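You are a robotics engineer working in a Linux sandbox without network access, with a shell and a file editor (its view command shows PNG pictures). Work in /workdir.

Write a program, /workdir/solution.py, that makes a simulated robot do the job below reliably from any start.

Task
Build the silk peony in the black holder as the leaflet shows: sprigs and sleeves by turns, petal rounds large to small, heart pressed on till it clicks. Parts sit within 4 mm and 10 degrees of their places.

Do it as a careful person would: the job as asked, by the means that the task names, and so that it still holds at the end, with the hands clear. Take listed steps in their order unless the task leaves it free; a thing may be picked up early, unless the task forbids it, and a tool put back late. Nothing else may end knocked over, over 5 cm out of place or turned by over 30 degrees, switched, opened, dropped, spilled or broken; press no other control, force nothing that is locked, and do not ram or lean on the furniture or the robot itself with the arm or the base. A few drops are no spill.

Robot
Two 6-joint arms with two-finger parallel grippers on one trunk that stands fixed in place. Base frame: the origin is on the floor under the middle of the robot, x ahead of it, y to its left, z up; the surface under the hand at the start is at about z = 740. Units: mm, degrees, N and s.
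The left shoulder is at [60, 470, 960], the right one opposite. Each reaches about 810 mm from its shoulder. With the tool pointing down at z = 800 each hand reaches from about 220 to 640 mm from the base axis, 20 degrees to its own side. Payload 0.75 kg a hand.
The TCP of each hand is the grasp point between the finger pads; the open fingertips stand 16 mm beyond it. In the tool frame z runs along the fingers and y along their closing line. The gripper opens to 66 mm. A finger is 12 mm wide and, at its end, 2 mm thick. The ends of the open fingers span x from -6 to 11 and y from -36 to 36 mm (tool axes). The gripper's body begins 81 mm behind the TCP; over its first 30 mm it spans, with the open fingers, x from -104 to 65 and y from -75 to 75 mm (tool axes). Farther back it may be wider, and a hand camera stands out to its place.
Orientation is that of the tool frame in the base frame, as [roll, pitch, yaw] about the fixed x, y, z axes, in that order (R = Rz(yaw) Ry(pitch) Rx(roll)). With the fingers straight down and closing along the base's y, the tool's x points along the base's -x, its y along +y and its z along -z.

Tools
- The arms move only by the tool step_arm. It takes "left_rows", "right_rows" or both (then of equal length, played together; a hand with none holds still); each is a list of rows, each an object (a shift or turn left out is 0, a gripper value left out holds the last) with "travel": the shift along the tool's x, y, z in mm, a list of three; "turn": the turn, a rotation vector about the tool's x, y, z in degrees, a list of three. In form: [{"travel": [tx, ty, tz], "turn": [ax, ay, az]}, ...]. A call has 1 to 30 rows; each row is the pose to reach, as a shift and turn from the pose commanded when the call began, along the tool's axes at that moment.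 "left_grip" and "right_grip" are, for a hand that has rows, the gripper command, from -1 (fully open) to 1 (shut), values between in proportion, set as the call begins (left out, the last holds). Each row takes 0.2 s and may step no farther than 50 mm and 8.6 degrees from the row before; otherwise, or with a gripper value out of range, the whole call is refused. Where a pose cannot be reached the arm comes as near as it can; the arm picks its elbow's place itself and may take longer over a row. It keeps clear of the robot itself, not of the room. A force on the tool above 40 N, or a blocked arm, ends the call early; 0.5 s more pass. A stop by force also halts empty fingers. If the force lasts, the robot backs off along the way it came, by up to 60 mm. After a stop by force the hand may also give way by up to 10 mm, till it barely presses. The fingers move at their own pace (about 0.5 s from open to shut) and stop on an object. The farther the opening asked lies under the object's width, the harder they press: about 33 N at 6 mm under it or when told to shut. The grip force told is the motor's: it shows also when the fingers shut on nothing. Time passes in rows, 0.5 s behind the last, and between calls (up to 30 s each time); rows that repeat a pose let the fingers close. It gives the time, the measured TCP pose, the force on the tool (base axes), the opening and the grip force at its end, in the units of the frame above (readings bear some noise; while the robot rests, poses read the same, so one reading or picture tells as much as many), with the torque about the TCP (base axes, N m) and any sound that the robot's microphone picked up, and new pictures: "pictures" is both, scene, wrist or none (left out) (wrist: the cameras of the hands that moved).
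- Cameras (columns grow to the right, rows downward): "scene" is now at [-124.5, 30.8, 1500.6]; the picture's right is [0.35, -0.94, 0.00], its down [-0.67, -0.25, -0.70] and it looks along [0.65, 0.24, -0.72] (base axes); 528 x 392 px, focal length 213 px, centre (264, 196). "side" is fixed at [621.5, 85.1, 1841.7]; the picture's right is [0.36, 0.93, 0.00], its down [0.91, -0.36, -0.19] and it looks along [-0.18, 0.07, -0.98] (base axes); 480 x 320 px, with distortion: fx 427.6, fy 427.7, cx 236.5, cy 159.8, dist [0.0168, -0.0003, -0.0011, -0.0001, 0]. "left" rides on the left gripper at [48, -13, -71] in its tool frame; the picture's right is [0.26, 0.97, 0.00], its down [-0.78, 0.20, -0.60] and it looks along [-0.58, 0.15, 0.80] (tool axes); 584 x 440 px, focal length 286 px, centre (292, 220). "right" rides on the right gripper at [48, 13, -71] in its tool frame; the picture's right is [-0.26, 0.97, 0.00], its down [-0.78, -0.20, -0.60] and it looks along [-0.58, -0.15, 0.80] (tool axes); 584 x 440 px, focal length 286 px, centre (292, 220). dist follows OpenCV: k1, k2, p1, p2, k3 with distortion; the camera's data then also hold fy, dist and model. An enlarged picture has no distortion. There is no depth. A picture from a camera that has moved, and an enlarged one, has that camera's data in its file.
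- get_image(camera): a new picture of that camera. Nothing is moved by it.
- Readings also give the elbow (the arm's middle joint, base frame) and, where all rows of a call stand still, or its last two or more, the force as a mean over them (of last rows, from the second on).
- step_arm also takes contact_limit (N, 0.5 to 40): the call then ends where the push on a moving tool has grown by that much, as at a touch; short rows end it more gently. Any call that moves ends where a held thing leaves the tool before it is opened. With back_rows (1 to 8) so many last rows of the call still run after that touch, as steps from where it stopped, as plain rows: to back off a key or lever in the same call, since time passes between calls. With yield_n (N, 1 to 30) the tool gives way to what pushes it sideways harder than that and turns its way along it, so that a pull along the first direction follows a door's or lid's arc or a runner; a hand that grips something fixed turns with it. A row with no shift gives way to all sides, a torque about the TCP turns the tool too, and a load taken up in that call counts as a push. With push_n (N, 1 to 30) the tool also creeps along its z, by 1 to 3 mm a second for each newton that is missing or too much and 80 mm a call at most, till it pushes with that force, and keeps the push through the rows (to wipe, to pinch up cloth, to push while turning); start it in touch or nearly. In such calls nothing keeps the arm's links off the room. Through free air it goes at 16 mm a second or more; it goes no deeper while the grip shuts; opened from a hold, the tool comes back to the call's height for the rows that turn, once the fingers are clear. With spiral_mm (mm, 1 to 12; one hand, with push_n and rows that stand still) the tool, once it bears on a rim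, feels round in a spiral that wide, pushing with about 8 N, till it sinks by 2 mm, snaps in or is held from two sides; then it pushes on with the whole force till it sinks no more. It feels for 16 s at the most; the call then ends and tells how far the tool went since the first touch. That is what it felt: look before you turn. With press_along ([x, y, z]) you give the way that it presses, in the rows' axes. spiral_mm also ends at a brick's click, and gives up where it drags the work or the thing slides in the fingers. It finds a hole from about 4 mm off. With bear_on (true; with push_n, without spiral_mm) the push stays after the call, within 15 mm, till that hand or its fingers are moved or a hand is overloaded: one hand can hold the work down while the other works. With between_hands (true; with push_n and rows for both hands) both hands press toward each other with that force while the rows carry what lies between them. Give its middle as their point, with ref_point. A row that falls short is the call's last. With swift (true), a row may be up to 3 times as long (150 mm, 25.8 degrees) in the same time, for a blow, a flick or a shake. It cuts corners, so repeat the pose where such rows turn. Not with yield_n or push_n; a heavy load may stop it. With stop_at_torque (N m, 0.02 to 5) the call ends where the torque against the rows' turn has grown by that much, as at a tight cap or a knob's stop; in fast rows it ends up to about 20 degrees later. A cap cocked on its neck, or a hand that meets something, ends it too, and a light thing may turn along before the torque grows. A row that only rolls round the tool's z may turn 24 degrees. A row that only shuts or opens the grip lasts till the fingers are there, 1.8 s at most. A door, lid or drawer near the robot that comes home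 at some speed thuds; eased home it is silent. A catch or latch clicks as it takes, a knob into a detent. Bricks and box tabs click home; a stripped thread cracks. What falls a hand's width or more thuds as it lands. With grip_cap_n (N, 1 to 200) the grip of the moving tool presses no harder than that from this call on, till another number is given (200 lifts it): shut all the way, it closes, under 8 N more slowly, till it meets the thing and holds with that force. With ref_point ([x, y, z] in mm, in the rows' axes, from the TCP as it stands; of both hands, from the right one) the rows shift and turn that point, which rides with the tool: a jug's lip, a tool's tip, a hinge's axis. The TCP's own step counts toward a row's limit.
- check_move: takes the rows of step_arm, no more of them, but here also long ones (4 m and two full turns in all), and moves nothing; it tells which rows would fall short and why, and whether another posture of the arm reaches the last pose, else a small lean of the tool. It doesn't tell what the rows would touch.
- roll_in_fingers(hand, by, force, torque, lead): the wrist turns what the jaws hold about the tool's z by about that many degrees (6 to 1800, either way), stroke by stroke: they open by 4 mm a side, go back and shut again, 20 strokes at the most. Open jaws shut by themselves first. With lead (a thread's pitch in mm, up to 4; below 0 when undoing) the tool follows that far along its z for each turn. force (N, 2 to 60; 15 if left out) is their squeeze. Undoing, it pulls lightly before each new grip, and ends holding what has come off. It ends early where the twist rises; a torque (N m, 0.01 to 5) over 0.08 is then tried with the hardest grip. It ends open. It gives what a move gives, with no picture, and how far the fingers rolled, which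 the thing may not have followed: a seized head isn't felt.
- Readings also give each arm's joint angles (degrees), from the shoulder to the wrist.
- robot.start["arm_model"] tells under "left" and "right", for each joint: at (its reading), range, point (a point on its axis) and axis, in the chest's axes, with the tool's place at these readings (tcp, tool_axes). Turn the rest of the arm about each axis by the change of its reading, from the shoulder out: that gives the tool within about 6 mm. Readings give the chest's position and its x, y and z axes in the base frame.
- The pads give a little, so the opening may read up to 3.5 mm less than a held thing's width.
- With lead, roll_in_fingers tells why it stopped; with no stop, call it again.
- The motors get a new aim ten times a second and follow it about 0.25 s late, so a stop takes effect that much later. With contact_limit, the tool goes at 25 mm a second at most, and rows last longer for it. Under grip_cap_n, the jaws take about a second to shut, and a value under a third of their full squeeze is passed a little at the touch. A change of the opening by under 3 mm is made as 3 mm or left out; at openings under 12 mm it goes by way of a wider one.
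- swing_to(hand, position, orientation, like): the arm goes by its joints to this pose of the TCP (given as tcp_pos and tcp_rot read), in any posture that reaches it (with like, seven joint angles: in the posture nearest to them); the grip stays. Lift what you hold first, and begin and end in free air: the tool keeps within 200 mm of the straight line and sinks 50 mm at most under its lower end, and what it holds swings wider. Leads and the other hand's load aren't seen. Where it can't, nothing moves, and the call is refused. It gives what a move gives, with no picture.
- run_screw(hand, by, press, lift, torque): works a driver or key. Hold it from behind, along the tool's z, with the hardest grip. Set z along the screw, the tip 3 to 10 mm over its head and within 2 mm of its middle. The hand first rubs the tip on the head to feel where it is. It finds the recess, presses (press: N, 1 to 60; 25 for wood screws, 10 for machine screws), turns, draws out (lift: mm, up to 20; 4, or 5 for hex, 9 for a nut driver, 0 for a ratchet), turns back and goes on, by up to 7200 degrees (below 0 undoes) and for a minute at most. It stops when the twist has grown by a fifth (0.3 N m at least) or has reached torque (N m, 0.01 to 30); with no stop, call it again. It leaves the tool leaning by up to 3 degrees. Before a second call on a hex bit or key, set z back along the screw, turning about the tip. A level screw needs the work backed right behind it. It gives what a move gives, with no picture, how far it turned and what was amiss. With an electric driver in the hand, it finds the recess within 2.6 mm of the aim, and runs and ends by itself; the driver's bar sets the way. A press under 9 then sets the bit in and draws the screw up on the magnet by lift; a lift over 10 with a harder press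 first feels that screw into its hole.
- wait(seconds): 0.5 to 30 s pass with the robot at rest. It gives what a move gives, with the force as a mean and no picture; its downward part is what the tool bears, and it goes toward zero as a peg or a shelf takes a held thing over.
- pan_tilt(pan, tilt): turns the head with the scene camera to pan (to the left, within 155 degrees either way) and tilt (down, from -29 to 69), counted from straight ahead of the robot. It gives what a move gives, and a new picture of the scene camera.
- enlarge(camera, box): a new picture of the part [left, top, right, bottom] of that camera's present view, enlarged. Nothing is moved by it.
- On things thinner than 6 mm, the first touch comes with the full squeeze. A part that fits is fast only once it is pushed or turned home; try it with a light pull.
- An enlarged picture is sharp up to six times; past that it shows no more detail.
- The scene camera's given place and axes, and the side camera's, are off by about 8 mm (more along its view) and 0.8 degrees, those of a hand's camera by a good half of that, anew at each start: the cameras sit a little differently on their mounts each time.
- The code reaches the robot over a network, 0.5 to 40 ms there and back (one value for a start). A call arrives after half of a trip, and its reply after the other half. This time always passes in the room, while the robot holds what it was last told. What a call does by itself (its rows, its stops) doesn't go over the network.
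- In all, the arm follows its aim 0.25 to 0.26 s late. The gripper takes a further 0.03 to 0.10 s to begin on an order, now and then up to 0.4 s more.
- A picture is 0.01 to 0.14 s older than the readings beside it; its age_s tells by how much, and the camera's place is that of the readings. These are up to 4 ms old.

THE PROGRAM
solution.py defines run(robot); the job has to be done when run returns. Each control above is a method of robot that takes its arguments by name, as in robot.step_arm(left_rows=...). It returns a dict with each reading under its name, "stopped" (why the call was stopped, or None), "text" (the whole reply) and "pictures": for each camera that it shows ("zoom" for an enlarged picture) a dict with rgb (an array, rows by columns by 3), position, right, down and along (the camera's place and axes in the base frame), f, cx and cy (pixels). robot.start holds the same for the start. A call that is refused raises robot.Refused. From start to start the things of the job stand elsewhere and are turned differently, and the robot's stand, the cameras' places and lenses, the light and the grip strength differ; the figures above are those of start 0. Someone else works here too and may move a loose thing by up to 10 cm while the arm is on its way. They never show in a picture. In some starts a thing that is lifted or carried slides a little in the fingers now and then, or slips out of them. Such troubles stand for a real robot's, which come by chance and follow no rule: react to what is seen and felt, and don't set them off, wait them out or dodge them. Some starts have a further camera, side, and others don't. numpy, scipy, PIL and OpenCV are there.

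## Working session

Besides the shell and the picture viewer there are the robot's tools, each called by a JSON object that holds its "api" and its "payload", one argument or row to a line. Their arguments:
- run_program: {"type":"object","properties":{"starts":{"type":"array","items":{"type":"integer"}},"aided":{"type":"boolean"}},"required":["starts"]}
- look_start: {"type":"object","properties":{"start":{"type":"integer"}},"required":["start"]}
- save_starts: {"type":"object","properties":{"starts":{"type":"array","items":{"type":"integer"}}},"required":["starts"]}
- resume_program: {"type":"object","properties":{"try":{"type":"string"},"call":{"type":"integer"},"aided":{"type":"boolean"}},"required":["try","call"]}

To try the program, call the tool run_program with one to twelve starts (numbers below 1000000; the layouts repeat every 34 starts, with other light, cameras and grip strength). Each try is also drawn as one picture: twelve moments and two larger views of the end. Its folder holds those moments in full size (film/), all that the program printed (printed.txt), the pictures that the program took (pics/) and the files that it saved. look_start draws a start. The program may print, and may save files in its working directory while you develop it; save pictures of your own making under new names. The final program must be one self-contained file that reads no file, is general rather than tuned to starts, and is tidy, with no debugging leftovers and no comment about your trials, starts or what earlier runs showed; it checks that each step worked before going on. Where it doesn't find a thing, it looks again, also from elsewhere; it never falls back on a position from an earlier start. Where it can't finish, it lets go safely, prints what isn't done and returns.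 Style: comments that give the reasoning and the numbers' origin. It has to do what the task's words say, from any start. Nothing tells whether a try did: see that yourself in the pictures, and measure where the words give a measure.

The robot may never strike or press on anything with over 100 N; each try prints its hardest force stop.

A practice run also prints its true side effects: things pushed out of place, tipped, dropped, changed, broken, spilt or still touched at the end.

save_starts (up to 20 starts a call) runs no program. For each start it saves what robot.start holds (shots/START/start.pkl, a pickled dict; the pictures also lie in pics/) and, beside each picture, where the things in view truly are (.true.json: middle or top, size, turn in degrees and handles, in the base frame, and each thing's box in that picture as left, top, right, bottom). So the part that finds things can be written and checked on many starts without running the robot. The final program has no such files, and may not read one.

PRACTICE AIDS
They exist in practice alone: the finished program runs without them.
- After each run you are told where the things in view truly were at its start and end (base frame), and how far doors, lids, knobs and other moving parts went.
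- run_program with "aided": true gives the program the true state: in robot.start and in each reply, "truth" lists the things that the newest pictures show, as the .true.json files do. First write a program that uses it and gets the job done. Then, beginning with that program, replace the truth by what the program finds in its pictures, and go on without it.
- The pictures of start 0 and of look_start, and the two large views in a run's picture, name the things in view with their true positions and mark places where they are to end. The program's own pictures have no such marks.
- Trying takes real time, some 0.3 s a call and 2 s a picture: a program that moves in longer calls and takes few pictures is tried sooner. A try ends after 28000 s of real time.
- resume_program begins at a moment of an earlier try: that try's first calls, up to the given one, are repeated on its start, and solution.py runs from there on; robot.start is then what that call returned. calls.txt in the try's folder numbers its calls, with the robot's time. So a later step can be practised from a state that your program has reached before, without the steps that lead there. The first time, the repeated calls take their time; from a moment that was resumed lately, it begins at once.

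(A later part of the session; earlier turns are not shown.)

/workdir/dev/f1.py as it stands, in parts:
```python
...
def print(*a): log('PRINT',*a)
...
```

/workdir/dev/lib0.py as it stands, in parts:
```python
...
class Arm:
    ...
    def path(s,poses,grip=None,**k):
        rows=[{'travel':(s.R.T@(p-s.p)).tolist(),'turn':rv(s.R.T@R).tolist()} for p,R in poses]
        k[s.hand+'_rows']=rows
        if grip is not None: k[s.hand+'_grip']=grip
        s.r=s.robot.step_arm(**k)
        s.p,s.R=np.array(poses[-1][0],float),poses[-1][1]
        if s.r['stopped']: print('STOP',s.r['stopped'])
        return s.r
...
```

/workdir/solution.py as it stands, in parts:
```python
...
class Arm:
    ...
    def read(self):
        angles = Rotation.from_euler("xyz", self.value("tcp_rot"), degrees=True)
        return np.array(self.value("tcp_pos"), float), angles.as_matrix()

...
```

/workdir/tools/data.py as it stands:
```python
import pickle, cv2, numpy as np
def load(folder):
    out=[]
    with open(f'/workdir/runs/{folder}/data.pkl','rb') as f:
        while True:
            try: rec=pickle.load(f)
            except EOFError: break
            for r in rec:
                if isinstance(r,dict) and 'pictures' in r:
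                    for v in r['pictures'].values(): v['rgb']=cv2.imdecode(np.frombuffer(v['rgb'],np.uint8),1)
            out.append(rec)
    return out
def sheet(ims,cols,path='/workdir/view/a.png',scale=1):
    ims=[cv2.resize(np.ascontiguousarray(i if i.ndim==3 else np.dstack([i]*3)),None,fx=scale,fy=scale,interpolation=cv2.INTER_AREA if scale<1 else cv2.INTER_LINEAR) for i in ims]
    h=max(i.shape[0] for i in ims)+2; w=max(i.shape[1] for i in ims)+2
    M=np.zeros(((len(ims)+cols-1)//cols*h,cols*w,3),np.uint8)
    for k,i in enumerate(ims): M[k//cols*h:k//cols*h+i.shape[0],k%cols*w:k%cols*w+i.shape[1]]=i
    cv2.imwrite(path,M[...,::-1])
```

{"api": "run_program", "payload": {
  "starts": [318,319,320,321,323,324,325,326,327,328]
}}

```text
start 318: the program ran to its end; ended at 1509 s after 1126 calls; force stops 0; side effects: none; picture: runs/093_start318/film.png
truly, at the start (base frame, mm): stem holder middle [432.0, 154.0, 760.0], turned -110.0 degrees; flower stem middle [297.0, 242.0, 757.0], turned -176.0 degrees; leaf sprig middle [393.0, -145.0, 746.0], turned -89.0 degrees; stem sleeve middle [280.0, 32.0, 745.0], turned -90.0 degrees; leaf sprig middle [459.0, -144.0, 746.0], turned -103.0 degrees; leaf sprig middle [536.0, -131.0, 746.0], turned -81.0 degrees; stem sleeve middle [406.0, -37.0, 751.0], turned 62.0 degrees; calyx middle [427.0, -273.0, 746.0], turned -155.0 degrees; petal round middle [651.0, 479.0, 747.0], turned -158.0 degrees; petal round middle [394.0, 351.0, 751.0], turned 0.0 degrees; petal round middle [406.0, 497.0, 754.0], turned 79.0 degrees; petal round middle [565.0, 300.0, 754.0], turned -70.0 degrees; petal round middle [588.0, 7.0, 753.0], turned -102.0 degrees; petal round middle [394.0, 21.0, 752.0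], turned 170.0 degrees; petal round middle [486.0, 28.0, 750.0], turned 159.0 degrees; stamen ring middle [377.0, -158.0, 748.0], turned -71.0 degrees
truly, at the end (base frame, mm): stem holder middle [432.0, 154.0, 760.0], turned -110.0 degrees; flower stem middle [432.0, 154.0, 868.0], turned -20.0 degrees; leaf sprig middle [432.0, 154.0, 818.0], turned 144.0 degrees; stem sleeve middle [433.0, 154.0, 832.0], turned -165.0 degrees; leaf sprig middle [432.0, 154.0, 849.0], turned -121.0 degrees; leaf sprig middle [432.0, 154.0, 879.0], turned -77.0 degrees; stem sleeve middle [432.0, 154.0, 863.0], turned 78.0 degrees; calyx middle [433.0, 154.0, 910.0], turned -110.0 degrees; petal round middle [433.0, 154.0, 923.0], turned 159.0 degrees; petal round middle [432.0, 153.0, 935.0], turned 13.0 degrees; petal round middle [432.0, 154.0, 945.0], turned 65.0 degrees; petal round middle [432.0, 154.0, 953.0], turned -92.0 degrees; petal round middle [432.0, 154.0, 959.0], turned 103.0 degrees; petal round middle [433.0, 154.0, 965.0], turned 106.0 degrees; petal round middle [432.0, 154.0, 971.0], turned 112.0 degrees; stamen ring middle [432.0, 153.0, 976.0], turned -39.0 degrees
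The peony is built, and its heart has clicked home.

start 319: the program ran to its end; ended at 1722 s after 1257 calls; force stops 0; side effects: none; picture: runs/093_start319/film.png
truly, at the start (base frame, mm): stem holder middle [521.0, 54.0, 760.0], turned -72.0 degrees; flower stem middle [301.0, 142.0, 757.0], turned -179.0 degrees; leaf sprig middle [395.0, -296.0, 746.0], turned -87.0 degrees; stem sleeve middle [407.0, -17.0, 751.0], turned 144.0 degrees; leaf sprig middle [462.0, -260.0, 746.0], turned -88.0 degrees; stem sleeve middle [372.0, -146.0, 751.0], turned -105.0 degrees; leaf sprig middle [618.0, -207.0, 746.0], turned -90.0 degrees; stem sleeve middle [292.0, -355.0, 751.0], turned -43.0 degrees; calyx middle [300.0, -15.0, 746.0], turned 94.0 degrees; petal round middle [560.0, 412.0, 747.0], turned 165.0 degrees; petal round middle [431.0, 226.0, 751.0], turned -74.0 degrees; petal round middle [389.0, 410.0, 754.0], turned 98.0 degrees; petal round middle [578.0, 219.0, 754.0], turned 68.0 degrees; petal round middle [558.0, -64.0, 753.0], turned -2.0 degrees; petal round middle [387.0, -82.0, 752.0], turned 39.0 degrees; petal round middle [470.0, -83.0, 750.0], turned 65.0 degrees
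truly, at the end (base frame, mm): stem holder middle [521.0, 54.0, 760.0], turned -72.0 degrees; flower stem middle [520.0, 53.0, 868.0], turned -82.0 degrees; leaf sprig middle [520.0, 53.0, 849.0], turned -167.0 degrees; stem sleeve middle [521.0, 54.0, 832.0], turned 154.0 degrees; leaf sprig middle [520.0, 53.0, 818.0], turned -45.0 degrees; stem sleeve middle [521.0, 53.0, 863.0], turned -82.0 degrees; leaf sprig middle [520.0, 53.0, 879.0], turned -95.0 degrees; calyx middle [520.0, 54.0, 910.0], turned 135.0 degrees; petal round middle [520.0, 53.0, 923.0], turned 160.0 degrees; petal round middle [520.0, 53.0, 935.0], turned -66.0 degrees; petal round middle [520.0, 53.0, 945.0], turned 98.0 degrees; petal round middle [520.0, 53.0, 953.0], turned 53.0 degrees; petal round middle [520.0, 53.0, 959.0], turned -115.0 degrees; petal round middle [520.0, 53.0, 965.0], turned 74.0 degrees; petal round middle [520.0, 53.0, 971.0], turned 138.0 degrees; stamen ring middle [520.0, 53.0, 976.0], turned 173.0 degrees
The peony is built, and its heart has clicked home.

start 320: the program ran to its end; ended at 1058 s after 899 calls; force stops 0; side effects: none; picture: runs/093_start320/film.png
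truly, at the start (base frame, mm): stem holder middle [489.0, 13.0, 760.0], turned -49.0 degrees; flower stem middle [349.0, 113.0, 757.0], turned -176.0 degrees; leaf sprig middle [454.0, -346.0, 746.0], turned -95.0 degrees; stem sleeve middle [341.0, -40.0, 751.0], turned -125.0 degrees; leaf sprig middle [509.0, -295.0, 746.0], turned -90.0 degrees; stem sleeve middle [407.0, -264.0, 751.0], turned 154.0 degrees; leaf sprig middle [599.0, -394.0, 746.0], turned 71.0 degrees; stem sleeve middle [350.0, -433.0, 751.0], turned 79.0 degrees; calyx middle [404.0, -349.0, 746.0], turned 168.0 degrees; petal round middle [727.0, 352.0, 747.0], turned -80.0 degrees; petal round middle [468.0, 183.0, 751.0], turned 173.0 degrees; petal round middle [473.0, 340.0, 754.0], turned -155.0 degrees; petal round middle [625.0, 211.0, 754.0], turned -10.0 degrees; petal round middle [608.0, -249.0, 753.0], turned -6.0 degrees; petal round middle [446.0, -130.0, 752.0], turned 156.0 degrees; petal round middle [584.0, -143.0, 750.0], turned -112.0 degrees
truly, at the end (base frame, mm): stem holder middle [489.0, 13.0, 760.0], turned -49.0 degrees; flower stem middle [489.0, 13.0, 868.0], turned -82.0 degrees; leaf sprig middle [561.0, 149.0, 746.0], turned -60.0 degrees; leaf sprig middle [489.0, 13.0, 818.0], turned -47.0 degrees; stem sleeve middle [488.0, 13.0, 863.0], turned 158.0 degrees; leaf sprig middle [488.0, 13.0, 849.0], turned 9.0 degrees; stem sleeve middle [350.0, -433.0, 751.0], turned 79.0 degrees; calyx middle [404.0, -349.0, 746.0], turned 168.0 degrees; petal round middle [727.0, 352.0, 747.0], turned -80.0 degrees; petal round middle [468.0, 183.0, 751.0], turned 173.0 degrees; petal round middle [473.0, 340.0, 754.0], turned -155.0 degrees; petal round middle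 [625.0, 211.0, 754.0], turned -10.0 degrees; petal round middle [588.0, 311.0, 753.0], turned 73.0 degrees; petal round middle [540.0, 256.0, 752.0], turned 172.0 degrees; petal round middle [584.0, -143.0, 750.0], turned -112.0 degrees; stamen ring middle [428.0, -199.0, 748.0], turned 87.0 degrees
Not finished: the sprig cannot be reached. Still to go on: sprig, sleeve, calyx, 122 mm petal round, 112 mm petal round, 98 mm petal round, 84 mm petal round, 70 mm petal round, 56 mm petal round, 42 mm petal round, stamen, heart

start 321: the program ran to its end; ended at 1596 s after 1157 calls; force stops 0; side effects: none; picture: runs/093_start321/film.png
truly, at the start (base frame, mm): stem holder middle [537.0, 127.0, 760.0], turned 173.0 degrees; flower stem middle [297.0, 205.0, 757.0], turned -173.0 degrees; leaf sprig middle [388.0, -172.0, 746.0], turned -87.0 degrees; stem sleeve middle [297.0, -75.0, 759.0], turned 157.0 degrees; leaf sprig middle [460.0, -217.0, 746.0], turned -86.0 degrees; stem sleeve middle [309.0, -176.0, 759.0], turned -40.0 degrees; leaf sprig middle [577.0, -174.0, 746.0], turned 113.0 degrees; stem sleeve middle [342.0, -307.0, 751.0], turned 169.0 degrees; calyx middle [471.0, -101.0, 746.0], turned 29.0 degrees; petal round middle [610.0, 448.0, 747.0], turned -33.0 degrees; petal round middle [443.0, 299.0, 751.0], turned -85.0 degrees; petal round middle [417.0, 467.0, 754.0], turned -107.0 degrees; petal round middle [580.0, 288.0, 754.0], turned 91.0 degrees; petal round middle [569.0, -14.0, 753.0], turned 67.0 degrees; petal round middle [388.0, -26.0, 752.0], turned 58.0 degrees; petal round middle [379.0, 56.0, 750.0], turned -37.0 degrees
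truly, at the end (base frame, mm): stem holder middle [537.0, 127.0, 760.0], turned 173.0 degrees; flower stem middle [537.0, 127.0, 868.0], turned -76.0 degrees; leaf sprig middle [537.0, 127.0, 818.0], turned -52.0 degrees; stem sleeve middle [536.0, 127.0, 832.0], turned 175.0 degrees; leaf sprig middle [536.0, 127.0, 849.0], turned -170.0 degrees; stem sleeve middle [537.0, 127.0, 863.0], turned -8.0 degrees; leaf sprig middle [536.0, 127.0, 879.0], turned 82.0 degrees; stem sleeve middle [537.0, 127.0, 893.0], turned -108.0 degrees; calyx middle [536.0, 127.0, 910.0], turned 34.0 degrees; petal round middle [536.0, 127.0, 923.0], turned -64.0 degrees; petal round middle [536.0, 127.0, 935.0], turned -83.0 degrees; petal round middle [536.0, 127.0, 945.0], turned -106.0 degrees; petal round middle [536.0, 127.0, 953.0], turned 75.0 degrees; petal round middle [536.0, 126.0, 959.0], turned 43.0 degrees; petal round middle [536.0, 127.0, 965.0], turned 78.0 degrees; petal round middle [536.0, 127.0, 971.0], turned -22.0 degrees
The peony is built, and its heart has clicked home.

start 323: the program ran to its end; ended at 1635 s after 1176 calls; force stops 0; side effects: none; picture: runs/093_start323/film.png
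truly, at the start (base frame, mm): stem holder middle [520.0, 48.0, 760.0], turned 74.0 degrees; flower stem middle [301.0, 132.0, 757.0], turned 177.0 degrees; leaf sprig middle [405.0, -225.0, 746.0], turned -98.0 degrees; stem sleeve middle [355.0, -143.0, 751.0], turned -109.0 degrees; leaf sprig middle [468.0, -222.0, 746.0], turned -86.0 degrees; stem sleeve middle [263.0, -101.0, 751.0], turned -121.0 degrees; leaf sprig middle [543.0, -205.0, 746.0], turned -95.0 degrees; stem sleeve middle [359.0, -333.0, 751.0], turned 151.0 degrees; calyx middle [443.0, -343.0, 746.0], turned 141.0 degrees; petal round middle [709.0, 346.0, 747.0], turned -178.0 degrees; petal round middle [424.0, 233.0, 751.0], turned -82.0 degrees; petal round middle [353.0, 390.0, 754.0], turned -135.0 degrees; petal round middle [595.0, 215.0, 754.0], turned -5.0 degrees; petal round middle [571.0, -83.0, 753.0], turned 2.0 degrees; petal round middle [389.0, -26.0, 752.0], turned 15.0 degrees; petal round middle [465.0, -98.0, 750.0], turned 96.0 degrees
truly, at the end (base frame, mm): stem holder middle [520.0, 48.0, 760.0], turned 74.0 degrees; flower stem middle [520.0, 48.0, 868.0], turned -81.0 degrees; leaf sprig middle [520.0, 48.0, 818.0], turned -40.0 degrees; stem sleeve middle [520.0, 48.0, 863.0], turned -92.0 degrees; leaf sprig middle [519.0, 49.0, 849.0], turned -161.0 degrees; stem sleeve middle [520.0, 49.0, 832.0], turned -64.0 degrees; leaf sprig middle [521.0, 48.0, 879.0], turned -97.0 degrees; stem sleeve middle [520.0, 49.0, 893.0], turned -104.0 degrees; calyx middle [520.0, 48.0, 910.0], turned -142.0 degrees; petal round middle [520.0, 48.0, 923.0], turned 158.0 degrees; petal round middle [521.0, 48.0, 935.0], turned -74.0 degrees; petal round middle [519.0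, 48.0, 945.0], turned -113.0 degrees; petal round middle [520.0, 48.0, 953.0], turned -21.0 degrees; petal round middle [519.0, 48.0, 959.0], turned 47.0 degrees; petal round middle [519.0, 49.0, 965.0], turned 15.0 degrees; petal round middle [519.0, 49.0, 971.0], turned 155.0 degrees
The peony is built, and its heart has clicked home.

start 324: the program ran to its end; ended at 1846 s after 1327 calls; force stops 0; side effects: none; picture: runs/093_start324/film.png
truly, at the start (base frame, mm): stem holder middle [408.0, 72.0, 760.0], turned 80.0 degrees; flower stem middle [308.0, 203.0, 757.0], turned 180.0 degrees; leaf sprig middle [390.0, -256.0, 746.0], turned -102.0 degrees; stem sleeve middle [320.0, 2.0, 751.0], turned -168.0 degrees; leaf sprig middle [459.0, -245.0, 746.0], turned -90.0 degrees; stem sleeve middle [355.0, -153.0, 751.0], turned 152.0 degrees; leaf sprig middle [538.0, -237.0, 746.0], turned -94.0 degrees; stem sleeve middle [409.0, -377.0, 751.0], turned 100.0 degrees; calyx middle [527.0, -354.0, 746.0], turned 55.0 degrees; petal round middle [629.0, 405.0, 747.0], turned -20.0 degrees; petal round middle [421.0, 239.0, 751.0], turned -69.0 degrees; petal round middle [387.0, 409.0, 754.0], turned -6.0 degrees; petal round middle [601.0, 181.0, 754.0], turned 62.0 degrees; petal round middle [534.0, 33.0, 753.0], turned 145.0 degrees; petal round middle [402.0, -93.0, 752.0], turned 31.0 degrees; petal round middle [489.0, -77.0, 750.0], turned -109.0 degrees
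truly, at the end (base frame, mm): stem holder middle [408.0, 72.0, 760.0], turned 80.0 degrees; flower stem middle [408.0, 72.0, 868.0], turned -87.0 degrees; leaf sprig middle [407.0, 72.0, 818.0], turned 153.0 degrees; stem sleeve middle [407.0, 72.0, 832.0], turned -155.0 degrees; leaf sprig middle [408.0, 72.0, 849.0], turned -123.0 degrees; stem sleeve middle [407.0, 72.0, 863.0], turned 148.0 degrees; leaf sprig middle [408.0, 72.0, 879.0], turned -55.0 degrees; stem sleeve middle [408.0, 72.0, 893.0], turned 125.0 degrees; calyx middle [408.0, 72.0, 910.0], turned 64.0 degrees; petal round middle [408.0, 72.0, 923.0], turned -71.0 degrees; petal round middle [407.0, 72.0, 935.0], turned -83.0 degrees; petal round middle [408.0, 72.0, 945.0], turned -21.0 degrees; petal round middle [408.0, 72.0, 953.0], turned 41.0 degrees; petal round middle [408.0, 73.0, 959.0], turned -55.0 degrees; petal round middle [408.0, 73.0, 965.0], turned 33.0 degrees; petal round middle [408.0, 72.0, 971.0], turned -124.0 degrees
The peony is built, and its heart has clicked home.

start 325: the program ran to its end; ended at 1765 s after 1357 calls; force stops 0; side effects: none; picture: runs/093_start325/film.png
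truly, at the start (base frame, mm): stem holder middle [411.0, 140.0, 760.0], turned 101.0 degrees; flower stem middle [308.0, 264.0, 757.0], turned 179.0 degrees; leaf sprig middle [409.0, -158.0, 746.0], turned -90.0 degrees; leaf sprig middle [464.0, -156.0, 746.0], turned -96.0 degrees; stem sleeve middle [314.0, -50.0, 759.0], turned -90.0 degrees; leaf sprig middle [527.0, -124.0, 746.0], turned -85.0 degrees; stem sleeve middle [356.0, -204.0, 751.0], turned 167.0 degrees; calyx middle [592.0, 95.0, 746.0], turned -76.0 degrees; petal round middle [650.0, 431.0, 747.0], turned -99.0 degrees; petal round middle [443.0, 335.0, 751.0], turned -39.0 degrees; petal round middle [351.0, 506.0, 754.0], turned -8.0 degrees; petal round middle [582.0, 282.0, 754.0], turned 3.0 degrees; petal round middle [589.0, 8.0, 753.0], turned -3.0 degrees; petal round middle [393.0, 0.0, 752.0], turned 127.0 degrees; petal round middle [494.0, 37.0, 750.0], turned 67.0 degrees; stamen ring middle [313.0, 108.0, 748.0], turned 175.0 degrees
truly, at the end (base frame, mm): stem holder middle [411.0, 140.0, 760.0], turned 101.0 degrees; flower stem middle [411.0, 140.0, 868.0], turned -96.0 degrees; leaf sprig middle [411.0, 140.0, 818.0], turned -96.0 degrees; stem sleeve middle [411.0, 140.0, 832.0], turned 36.0 degrees; leaf sprig middle [412.0, 140.0, 849.0], turned -25.0 degrees; stem sleeve middle [411.0, 139.0, 863.0], turned -64.0 degrees; leaf sprig middle [411.0, 141.0, 879.0], turned -172.0 degrees; stem sleeve middle [411.0, 140.0, 893.0], turned 178.0 degrees; calyx middle [411.0, 140.0, 910.0], turned -35.0 degrees; petal round middle [411.0, 140.0, 923.0], turned -145.0 degrees; petal round middle [411.0, 140.0, 935.0], turned -65.0 degrees; petal round middle [411.0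, 139.0, 945.0], turned -19.0 degrees; petal round middle [411.0, 139.0, 953.0], turned -22.0 degrees; petal round middle [411.0, 140.0, 959.0], turned -141.0 degrees; petal round middle [411.0, 139.0, 965.0], turned 63.0 degrees; petal round middle [411.0, 140.0, 971.0], turned -2.0 degrees
The peony is built, and its heart has clicked home.

start 326: the program ran to its end; ended at 1796 s after 1283 calls; force stops 0; side effects: none; picture: runs/093_start326/film.png
truly, at the start (base frame, mm): stem holder middle [473.0, 60.0, 760.0], turned 30.0 degrees; flower stem middle [299.0, 162.0, 757.0], turned -171.0 degrees; leaf sprig middle [400.0, -284.0, 746.0], turned 97.0 degrees; stem sleeve middle [318.0, 7.0, 751.0], turned 99.0 degrees; leaf sprig middle [464.0, -285.0, 746.0], turned -93.0 degrees; stem sleeve middle [300.0, -204.0, 759.0], turned -127.0 degrees; leaf sprig middle [631.0, -231.0, 746.0], turned 75.0 degrees; stem sleeve middle [279.0, -419.0, 751.0], turned 49.0 degrees; calyx middle [677.0, -266.0, 746.0], turned 75.0 degrees; petal round middle [535.0, 416.0, 747.0], turned 155.0 degrees; petal round middle [414.0, 223.0, 751.0], turned -75.0 degrees; petal round middle [374.0, 390.0, 754.0], turned -148.0 degrees; petal round middle [564.0, 261.0, 754.0], turned -47.0 degrees; petal round middle [570.0, -68.0, 753.0], turned 10.0 degrees; petal round middle [389.0, -96.0, 752.0], turned 36.0 degrees; petal round middle [470.0, -72.0, 750.0], turned 78.0 degrees
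truly, at the end (base frame, mm): stem holder middle [473.0, 60.0, 760.0], turned 30.0 degrees; flower stem middle [473.0, 60.0, 868.0], turned -83.0 degrees; leaf sprig middle [473.0, 60.0, 818.0], turned 115.0 degrees; stem sleeve middle [472.0, 60.0, 832.0], turned 115.0 degrees; leaf sprig middle [472.0, 59.0, 849.0], turned 150.0 degrees; stem sleeve middle [473.0, 60.0, 863.0], turned -8.0 degrees; leaf sprig middle [473.0, 59.0, 879.0], turned 60.0 degrees; stem sleeve middle [473.0, 59.0, 893.0], turned 49.0 degrees; calyx middle [473.0, 60.0, 910.0], turned 114.0 degrees; petal round middle [472.0, 60.0, 923.0], turned 120.0 degrees; petal round middle [472.0, 60.0, 935.0], turned -69.0 degrees; petal round middle [473.0, 59.0, 945.0], turned -152.0 degrees; petal round middle [472.0, 60.0, 953.0], turned -68.0 degrees; petal round middle [472.0, 60.0, 959.0], turned 23.0 degrees; petal round middle [472.0, 59.0, 965.0], turned 30.0 degrees; petal round middle [472.0, 59.0, 971.0], turned 105.0 degrees
The peony is built, and its heart has clicked home.

start 327: the program ran to its end; ended at 1673 s after 1221 calls; force stops 0; side effects: none; picture: runs/093_start327/film.png
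truly, at the start (base frame, mm): stem holder middle [490.0, 196.0, 760.0], turned -102.0 degrees; flower stem middle [342.0, 254.0, 757.0], turned 176.0 degrees; leaf sprig middle [432.0, -104.0, 746.0], turned -86.0 degrees; stem sleeve middle [398.0, 112.0, 751.0], turned -144.0 degrees; leaf sprig middle [495.0, -130.0, 746.0], turned -91.0 degrees; stem sleeve middle [402.0, -53.0, 745.0], turned -105.0 degrees; leaf sprig middle [598.0, -111.0, 746.0], turned 124.0 degrees; calyx middle [548.0, -301.0, 746.0], turned -45.0 degrees; petal round middle [620.0, 468.0, 747.0], turned -94.0 degrees; petal round middle [463.0, 345.0, 751.0], turned -65.0 degrees; petal round middle [412.0, 492.0, 754.0], turned 174.0 degrees; petal round middle [607.0, 332.0, 754.0], turned 148.0 degrees; petal round middle [624.0, 9.0, 753.0], turned -2.0 degrees; petal round middle [436.0, 24.0, 752.0], turned -91.0 degrees; petal round middle [529.0, 64.0, 750.0], turned 150.0 degrees; stamen ring middle [599.0, 85.0, 748.0], turned 96.0 degrees
truly, at the end (base frame, mm): stem holder middle [490.0, 196.0, 760.0], turned -102.0 degrees; flower stem middle [490.0, 196.0, 868.0], turned -71.0 degrees; leaf sprig middle [490.0, 196.0, 818.0], turned -72.0 degrees; stem sleeve middle [490.0, 196.0, 832.0], turned -127.0 degrees; leaf sprig middle [490.0, 197.0, 849.0], turned -2.0 degrees; stem sleeve middle [490.0, 196.0, 863.0], turned 97.0 degrees; leaf sprig middle [490.0, 197.0, 879.0], turned -127.0 degrees; calyx middle [489.0, 196.0, 910.0], turned 0.0 degrees; petal round middle [490.0, 197.0, 923.0], turned -127.0 degrees; petal round middle [490.0, 197.0, 935.0], turned -80.0 degrees; petal round middle [490.0, 197.0, 945.0], turned 168.0 degrees; petal round middle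 [490.0, 196.0, 953.0], turned 145.0 degrees; petal round middle [490.0, 196.0, 959.0], turned -20.0 degrees; petal round middle [490.0, 197.0, 965.0], turned -74.0 degrees; petal round middle [490.0, 196.0, 971.0], turned 156.0 degrees; stamen ring middle [490.0, 197.0, 976.0], turned 138.0 degrees
The peony is built, and its heart has clicked home.

start 328: the program ran to its end; ended at 1617 s after 1186 calls; force stops 0; side effects: none; picture: runs/093_start328/film.png
truly, at the start (base frame, mm): stem holder middle [501.0, 142.0, 760.0], turned -81.0 degrees; flower stem middle [358.0, 202.0, 757.0], turned 180.0 degrees; leaf sprig middle [450.0, -138.0, 746.0], turned -89.0 degrees; stem sleeve middle [411.0, -58.0, 751.0], turned 152.0 degrees; leaf sprig middle [514.0, -154.0, 746.0], turned -85.0 degrees; stem sleeve middle [404.0, -107.0, 751.0], turned 179.0 degrees; leaf sprig middle [605.0, -195.0, 746.0], turned 55.0 degrees; stem sleeve middle [405.0, -248.0, 751.0], turned -49.0 degrees; calyx middle [453.0, -321.0, 746.0], turned 95.0 degrees; petal round middle [751.0, 465.0, 747.0], turned 52.0 degrees; petal round middle [497.0, 308.0, 751.0], turned -73.0 degrees; petal round middle [385.0, 462.0, 754.0], turned 131.0 degrees; petal round middle [663.0, 191.0, 754.0], turned 11.0 degrees; petal round middle [631.0, 9.0, 753.0], turned 117.0 degrees; petal round middle [444.0, 26.0, 752.0], turned -35.0 degrees; petal round middle [533.0, -1.0, 750.0], turned 142.0 degrees
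truly, at the end (base frame, mm): stem holder middle [500.0, 143.0, 760.0], turned -80.0 degrees; flower stem middle [500.0, 144.0, 868.0], turned -75.0 degrees; leaf sprig middle [500.0, 144.0, 818.0], turned -86.0 degrees; stem sleeve middle [500.0, 144.0, 832.0], turned 164.0 degrees; leaf sprig middle [500.0, 144.0, 849.0], turned 140.0 degrees; stem sleeve middle [500.0, 144.0, 863.0], turned -149.0 degrees; leaf sprig middle [500.0, 144.0, 879.0], turned 17.0 degrees; stem sleeve middle [499.0, 144.0, 893.0], turned -13.0 degrees; calyx middle [500.0, 144.0, 910.0], turned 135.0 degrees; petal round middle [500.0, 144.0, 923.0], turned 19.0 degrees; petal round middle [500.0, 144.0, 935.0], turned -90.0 degrees; petal round middle [500.0, 144.0, 945.0], turned 124.0 degrees; petal round middle [500.0, 144.0, 953.0], turned 37.0 degrees; petal round middle [500.0, 144.0, 959.0], turned -138.0 degrees; petal round middle [500.0, 144.0, 965.0], turned -83.0 degrees; petal round middle [500.0, 143.0, 971.0], turned 115.0 degrees
The peony is built, and its heart has clicked home.
```

```bash
cd /workdir && cmp solution.py backup/final_093.py && python3 - <<'E'
from PIL import Image, ImageDraw
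import glob,os,re
out=Image.new('RGB',(3*440,3*327)); k=0
for n in (318,319,320,321,323,324,325,326,327,328):
    L=open(f'runs/093_start{n}/calls.txt').read().split('\n')
    print(n,'recoveries at',[l.split()[0] for l in L if 'swing_to' in l][::2])
    if n==320: continue
    fs=sorted(glob.glob(f'runs/093_start{n}/pics/*_zoom.png'),key=lambda f:int(os.path.basename(f).split('_')[0]))
    c=Image.open(fs[-1]).convert('RGB').resize((440,327)); ImageDraw.Draw(c).text((4,4),str(n),fill=(255,255,0)); out.paste(c,(440*(k%3),327*(k//3))); k+=1
out.save('view/a.png')
fs=sorted(glob.glob('runs/093_start320/film/*.png')); W,H=640,400
out=Image.new('RGB',(4*400,3*330))
for k,f in enumerate(fs):
    c=Image.open(f).convert('RGB').resize((W,H)).crop((int(W*0.33),int(H*0.33),int(W*0.74),int(H*0.78))).resize((400,330),Image.LANCZOS)
    ImageDraw.Draw(c).text((4,4),os.path.basename(f),fill=(255,255,0)); out.paste(c,(400*(k%4),330*(k//4)))
out.save('view/b.png')
E
```

```text
318 recoveries at []
319 recoveries at ['460']
320 recoveries at ['396', '734', '748', '762', '776', '790', '804', '818', '832', '846', '860', '874', '888']
321 recoveries at []
323 recoveries at ['394']
324 recoveries at ['1029']
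325 recoveries at ['383', '991', '1054']
326 recoveries at ['131', '731']
327 recoveries at []
328 recoveries at ['250']
```

View /workdir/view/a.png

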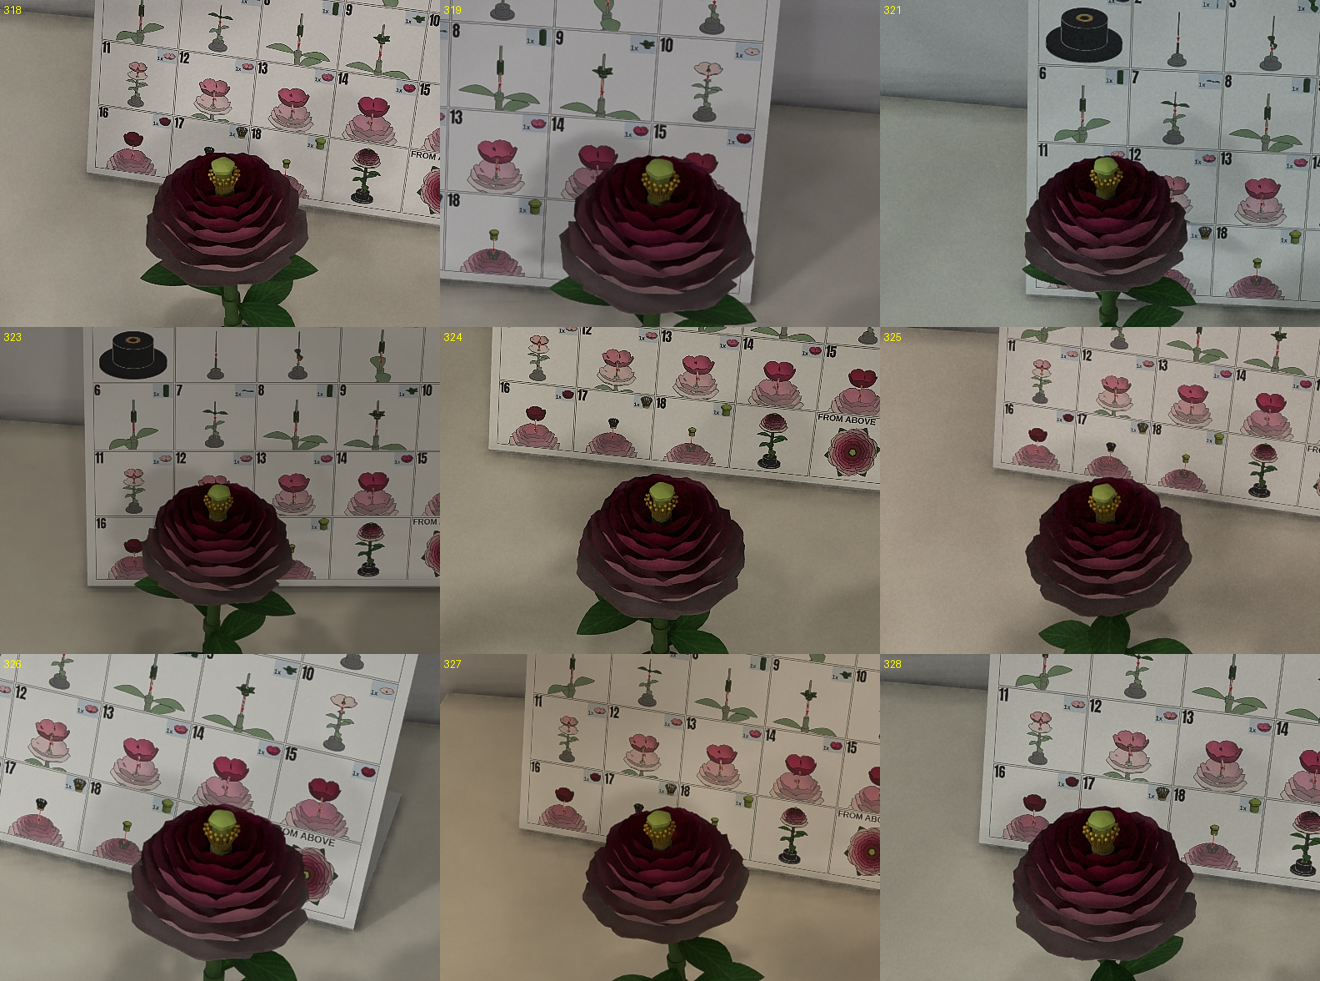

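View /workdir/view/b.png

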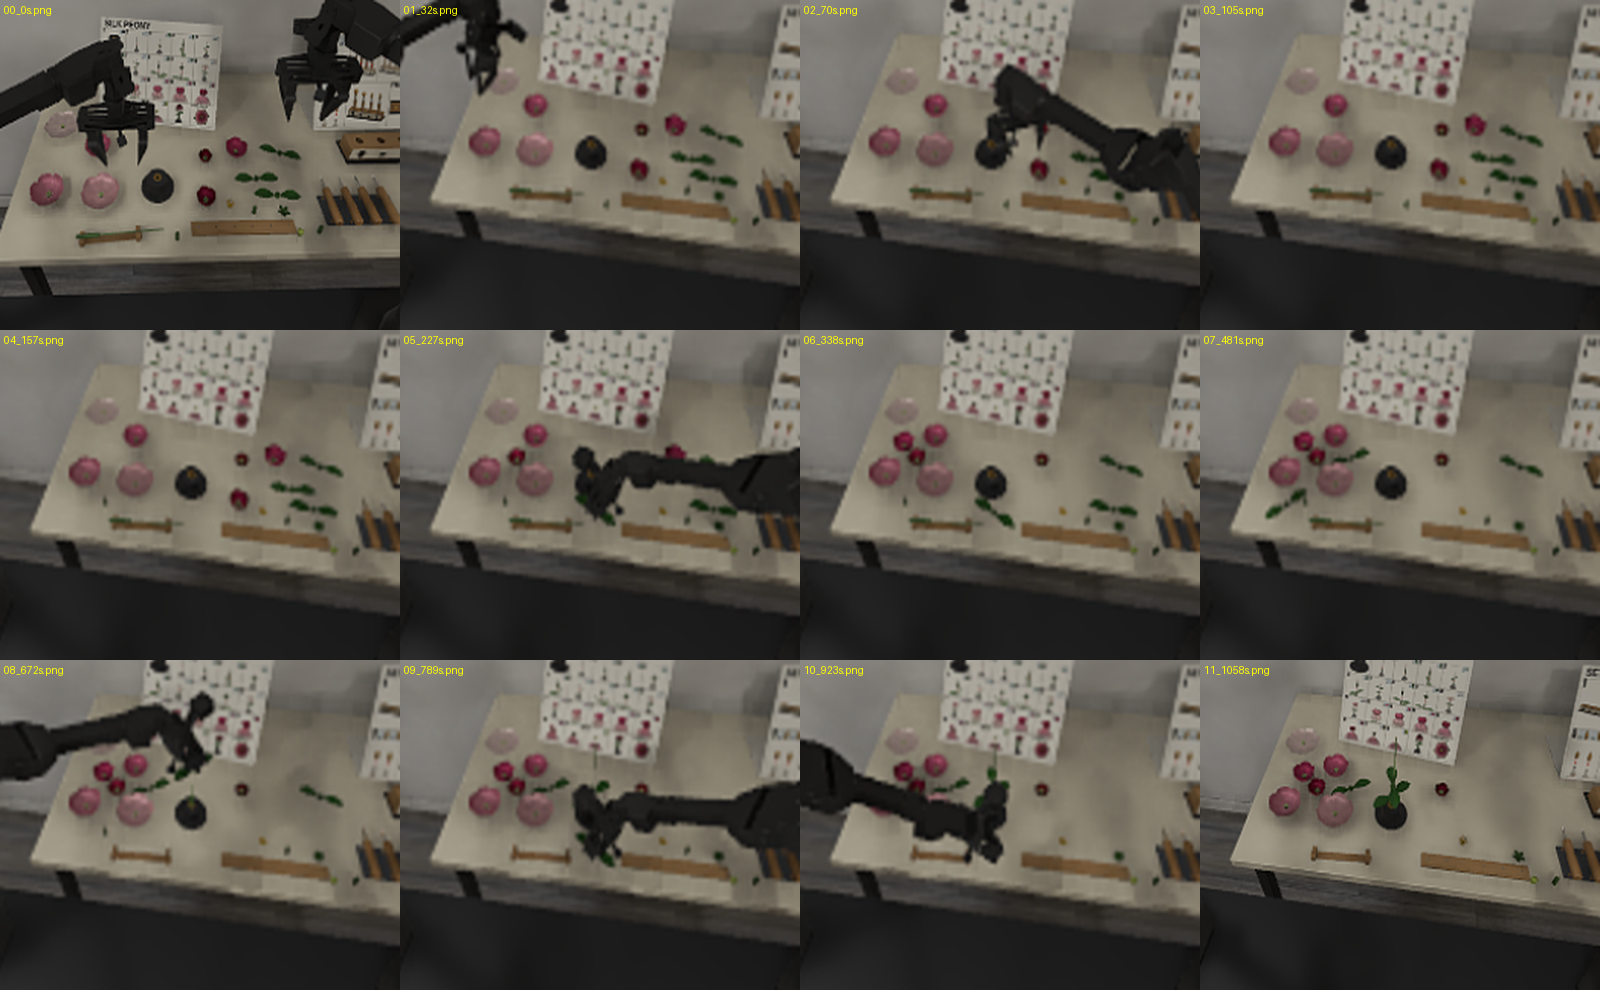

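```bash
cd /workdir && cat tools/env.py | head -20; ls runs/093_start320/pics | grep png | sort -n | tail -12 | tr '\n' ' '; cat runs/093_start320/pics/$(ls runs/093_start320/pics | grep json | sort -n | tail -1) | head -c 600; echo; ls runs/093_start320/pics | grep "^00[01]"; ls shots | tr '\n' ' ' | head -c 400
```

```text
import sys,glob; sys.path.insert(0,'/workdir/tools')
from data import *
for f in sorted(glob.glob('/workdir/src/[0-9]*.py')): exec(compile(open(f).read(),f,'exec'))
np.set_printoptions(precision=2, suppress=True, linewidth=200)
def log(*a): print(*a)
def truths(D):
    T={}
    for r in D:
        for x in r:
            if isinstance(x,dict):
                for t in x.get('truth',[]): T[(t['name'],tuple(t['centre']))]=t
    return list(T.values())
937_zoom.png 938_zoom.png 943_zoom.png 944_zoom.png 945_zoom.png 946_zoom.png 947_zoom.png 948_zoom.png 949_zoom.png 950_zoom.png 951_zoom.png 952_zoom.png {"position": [-120.8, 11.9, 1498.3], "right": [0.1373, -0.9905, 0.0], "down": [-0.7246, -0.1004, -0.6819], "along": [0.6754, 0.0936, -0.7315], "f": 1230.6, "cx": 666.0, "cy": 277.0, "age_s": 0.03}
000_left.json
000_left.png
000_right.json
000_right.png
000_scene.json
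000_scene.png
000_side.json
000_side.png
001_scene.json
001_scene.png
0 1 10 11 12 13 14 15 16 17 18 19 2 20 21 22 23 24 25 26 27 28 29 3 30 31 32 33 4 5 6 7 8 9 
```

```bash
cd /workdir && python3 - <<'E'
from PIL import Image, ImageDraw
import glob,os
fs=sorted(glob.glob('runs/093_start320/pics/*_zoom.png'),key=lambda f:int(os.path.basename(f).split('_')[0]))[-8:]
out=Image.new('RGB',(2*528,2*392))
for k,f in enumerate([fs[5],fs[3],fs[4],fs[2]]):
    c=Image.open(f).convert('RGB').resize((528,392)); ImageDraw.Draw(c).text((4,4),os.path.basename(f),fill=(255,255,0)); out.paste(c,(528*(k%2),392*(k//2)))
out.save('view/a.png')
E
```

```text
(no output)
```

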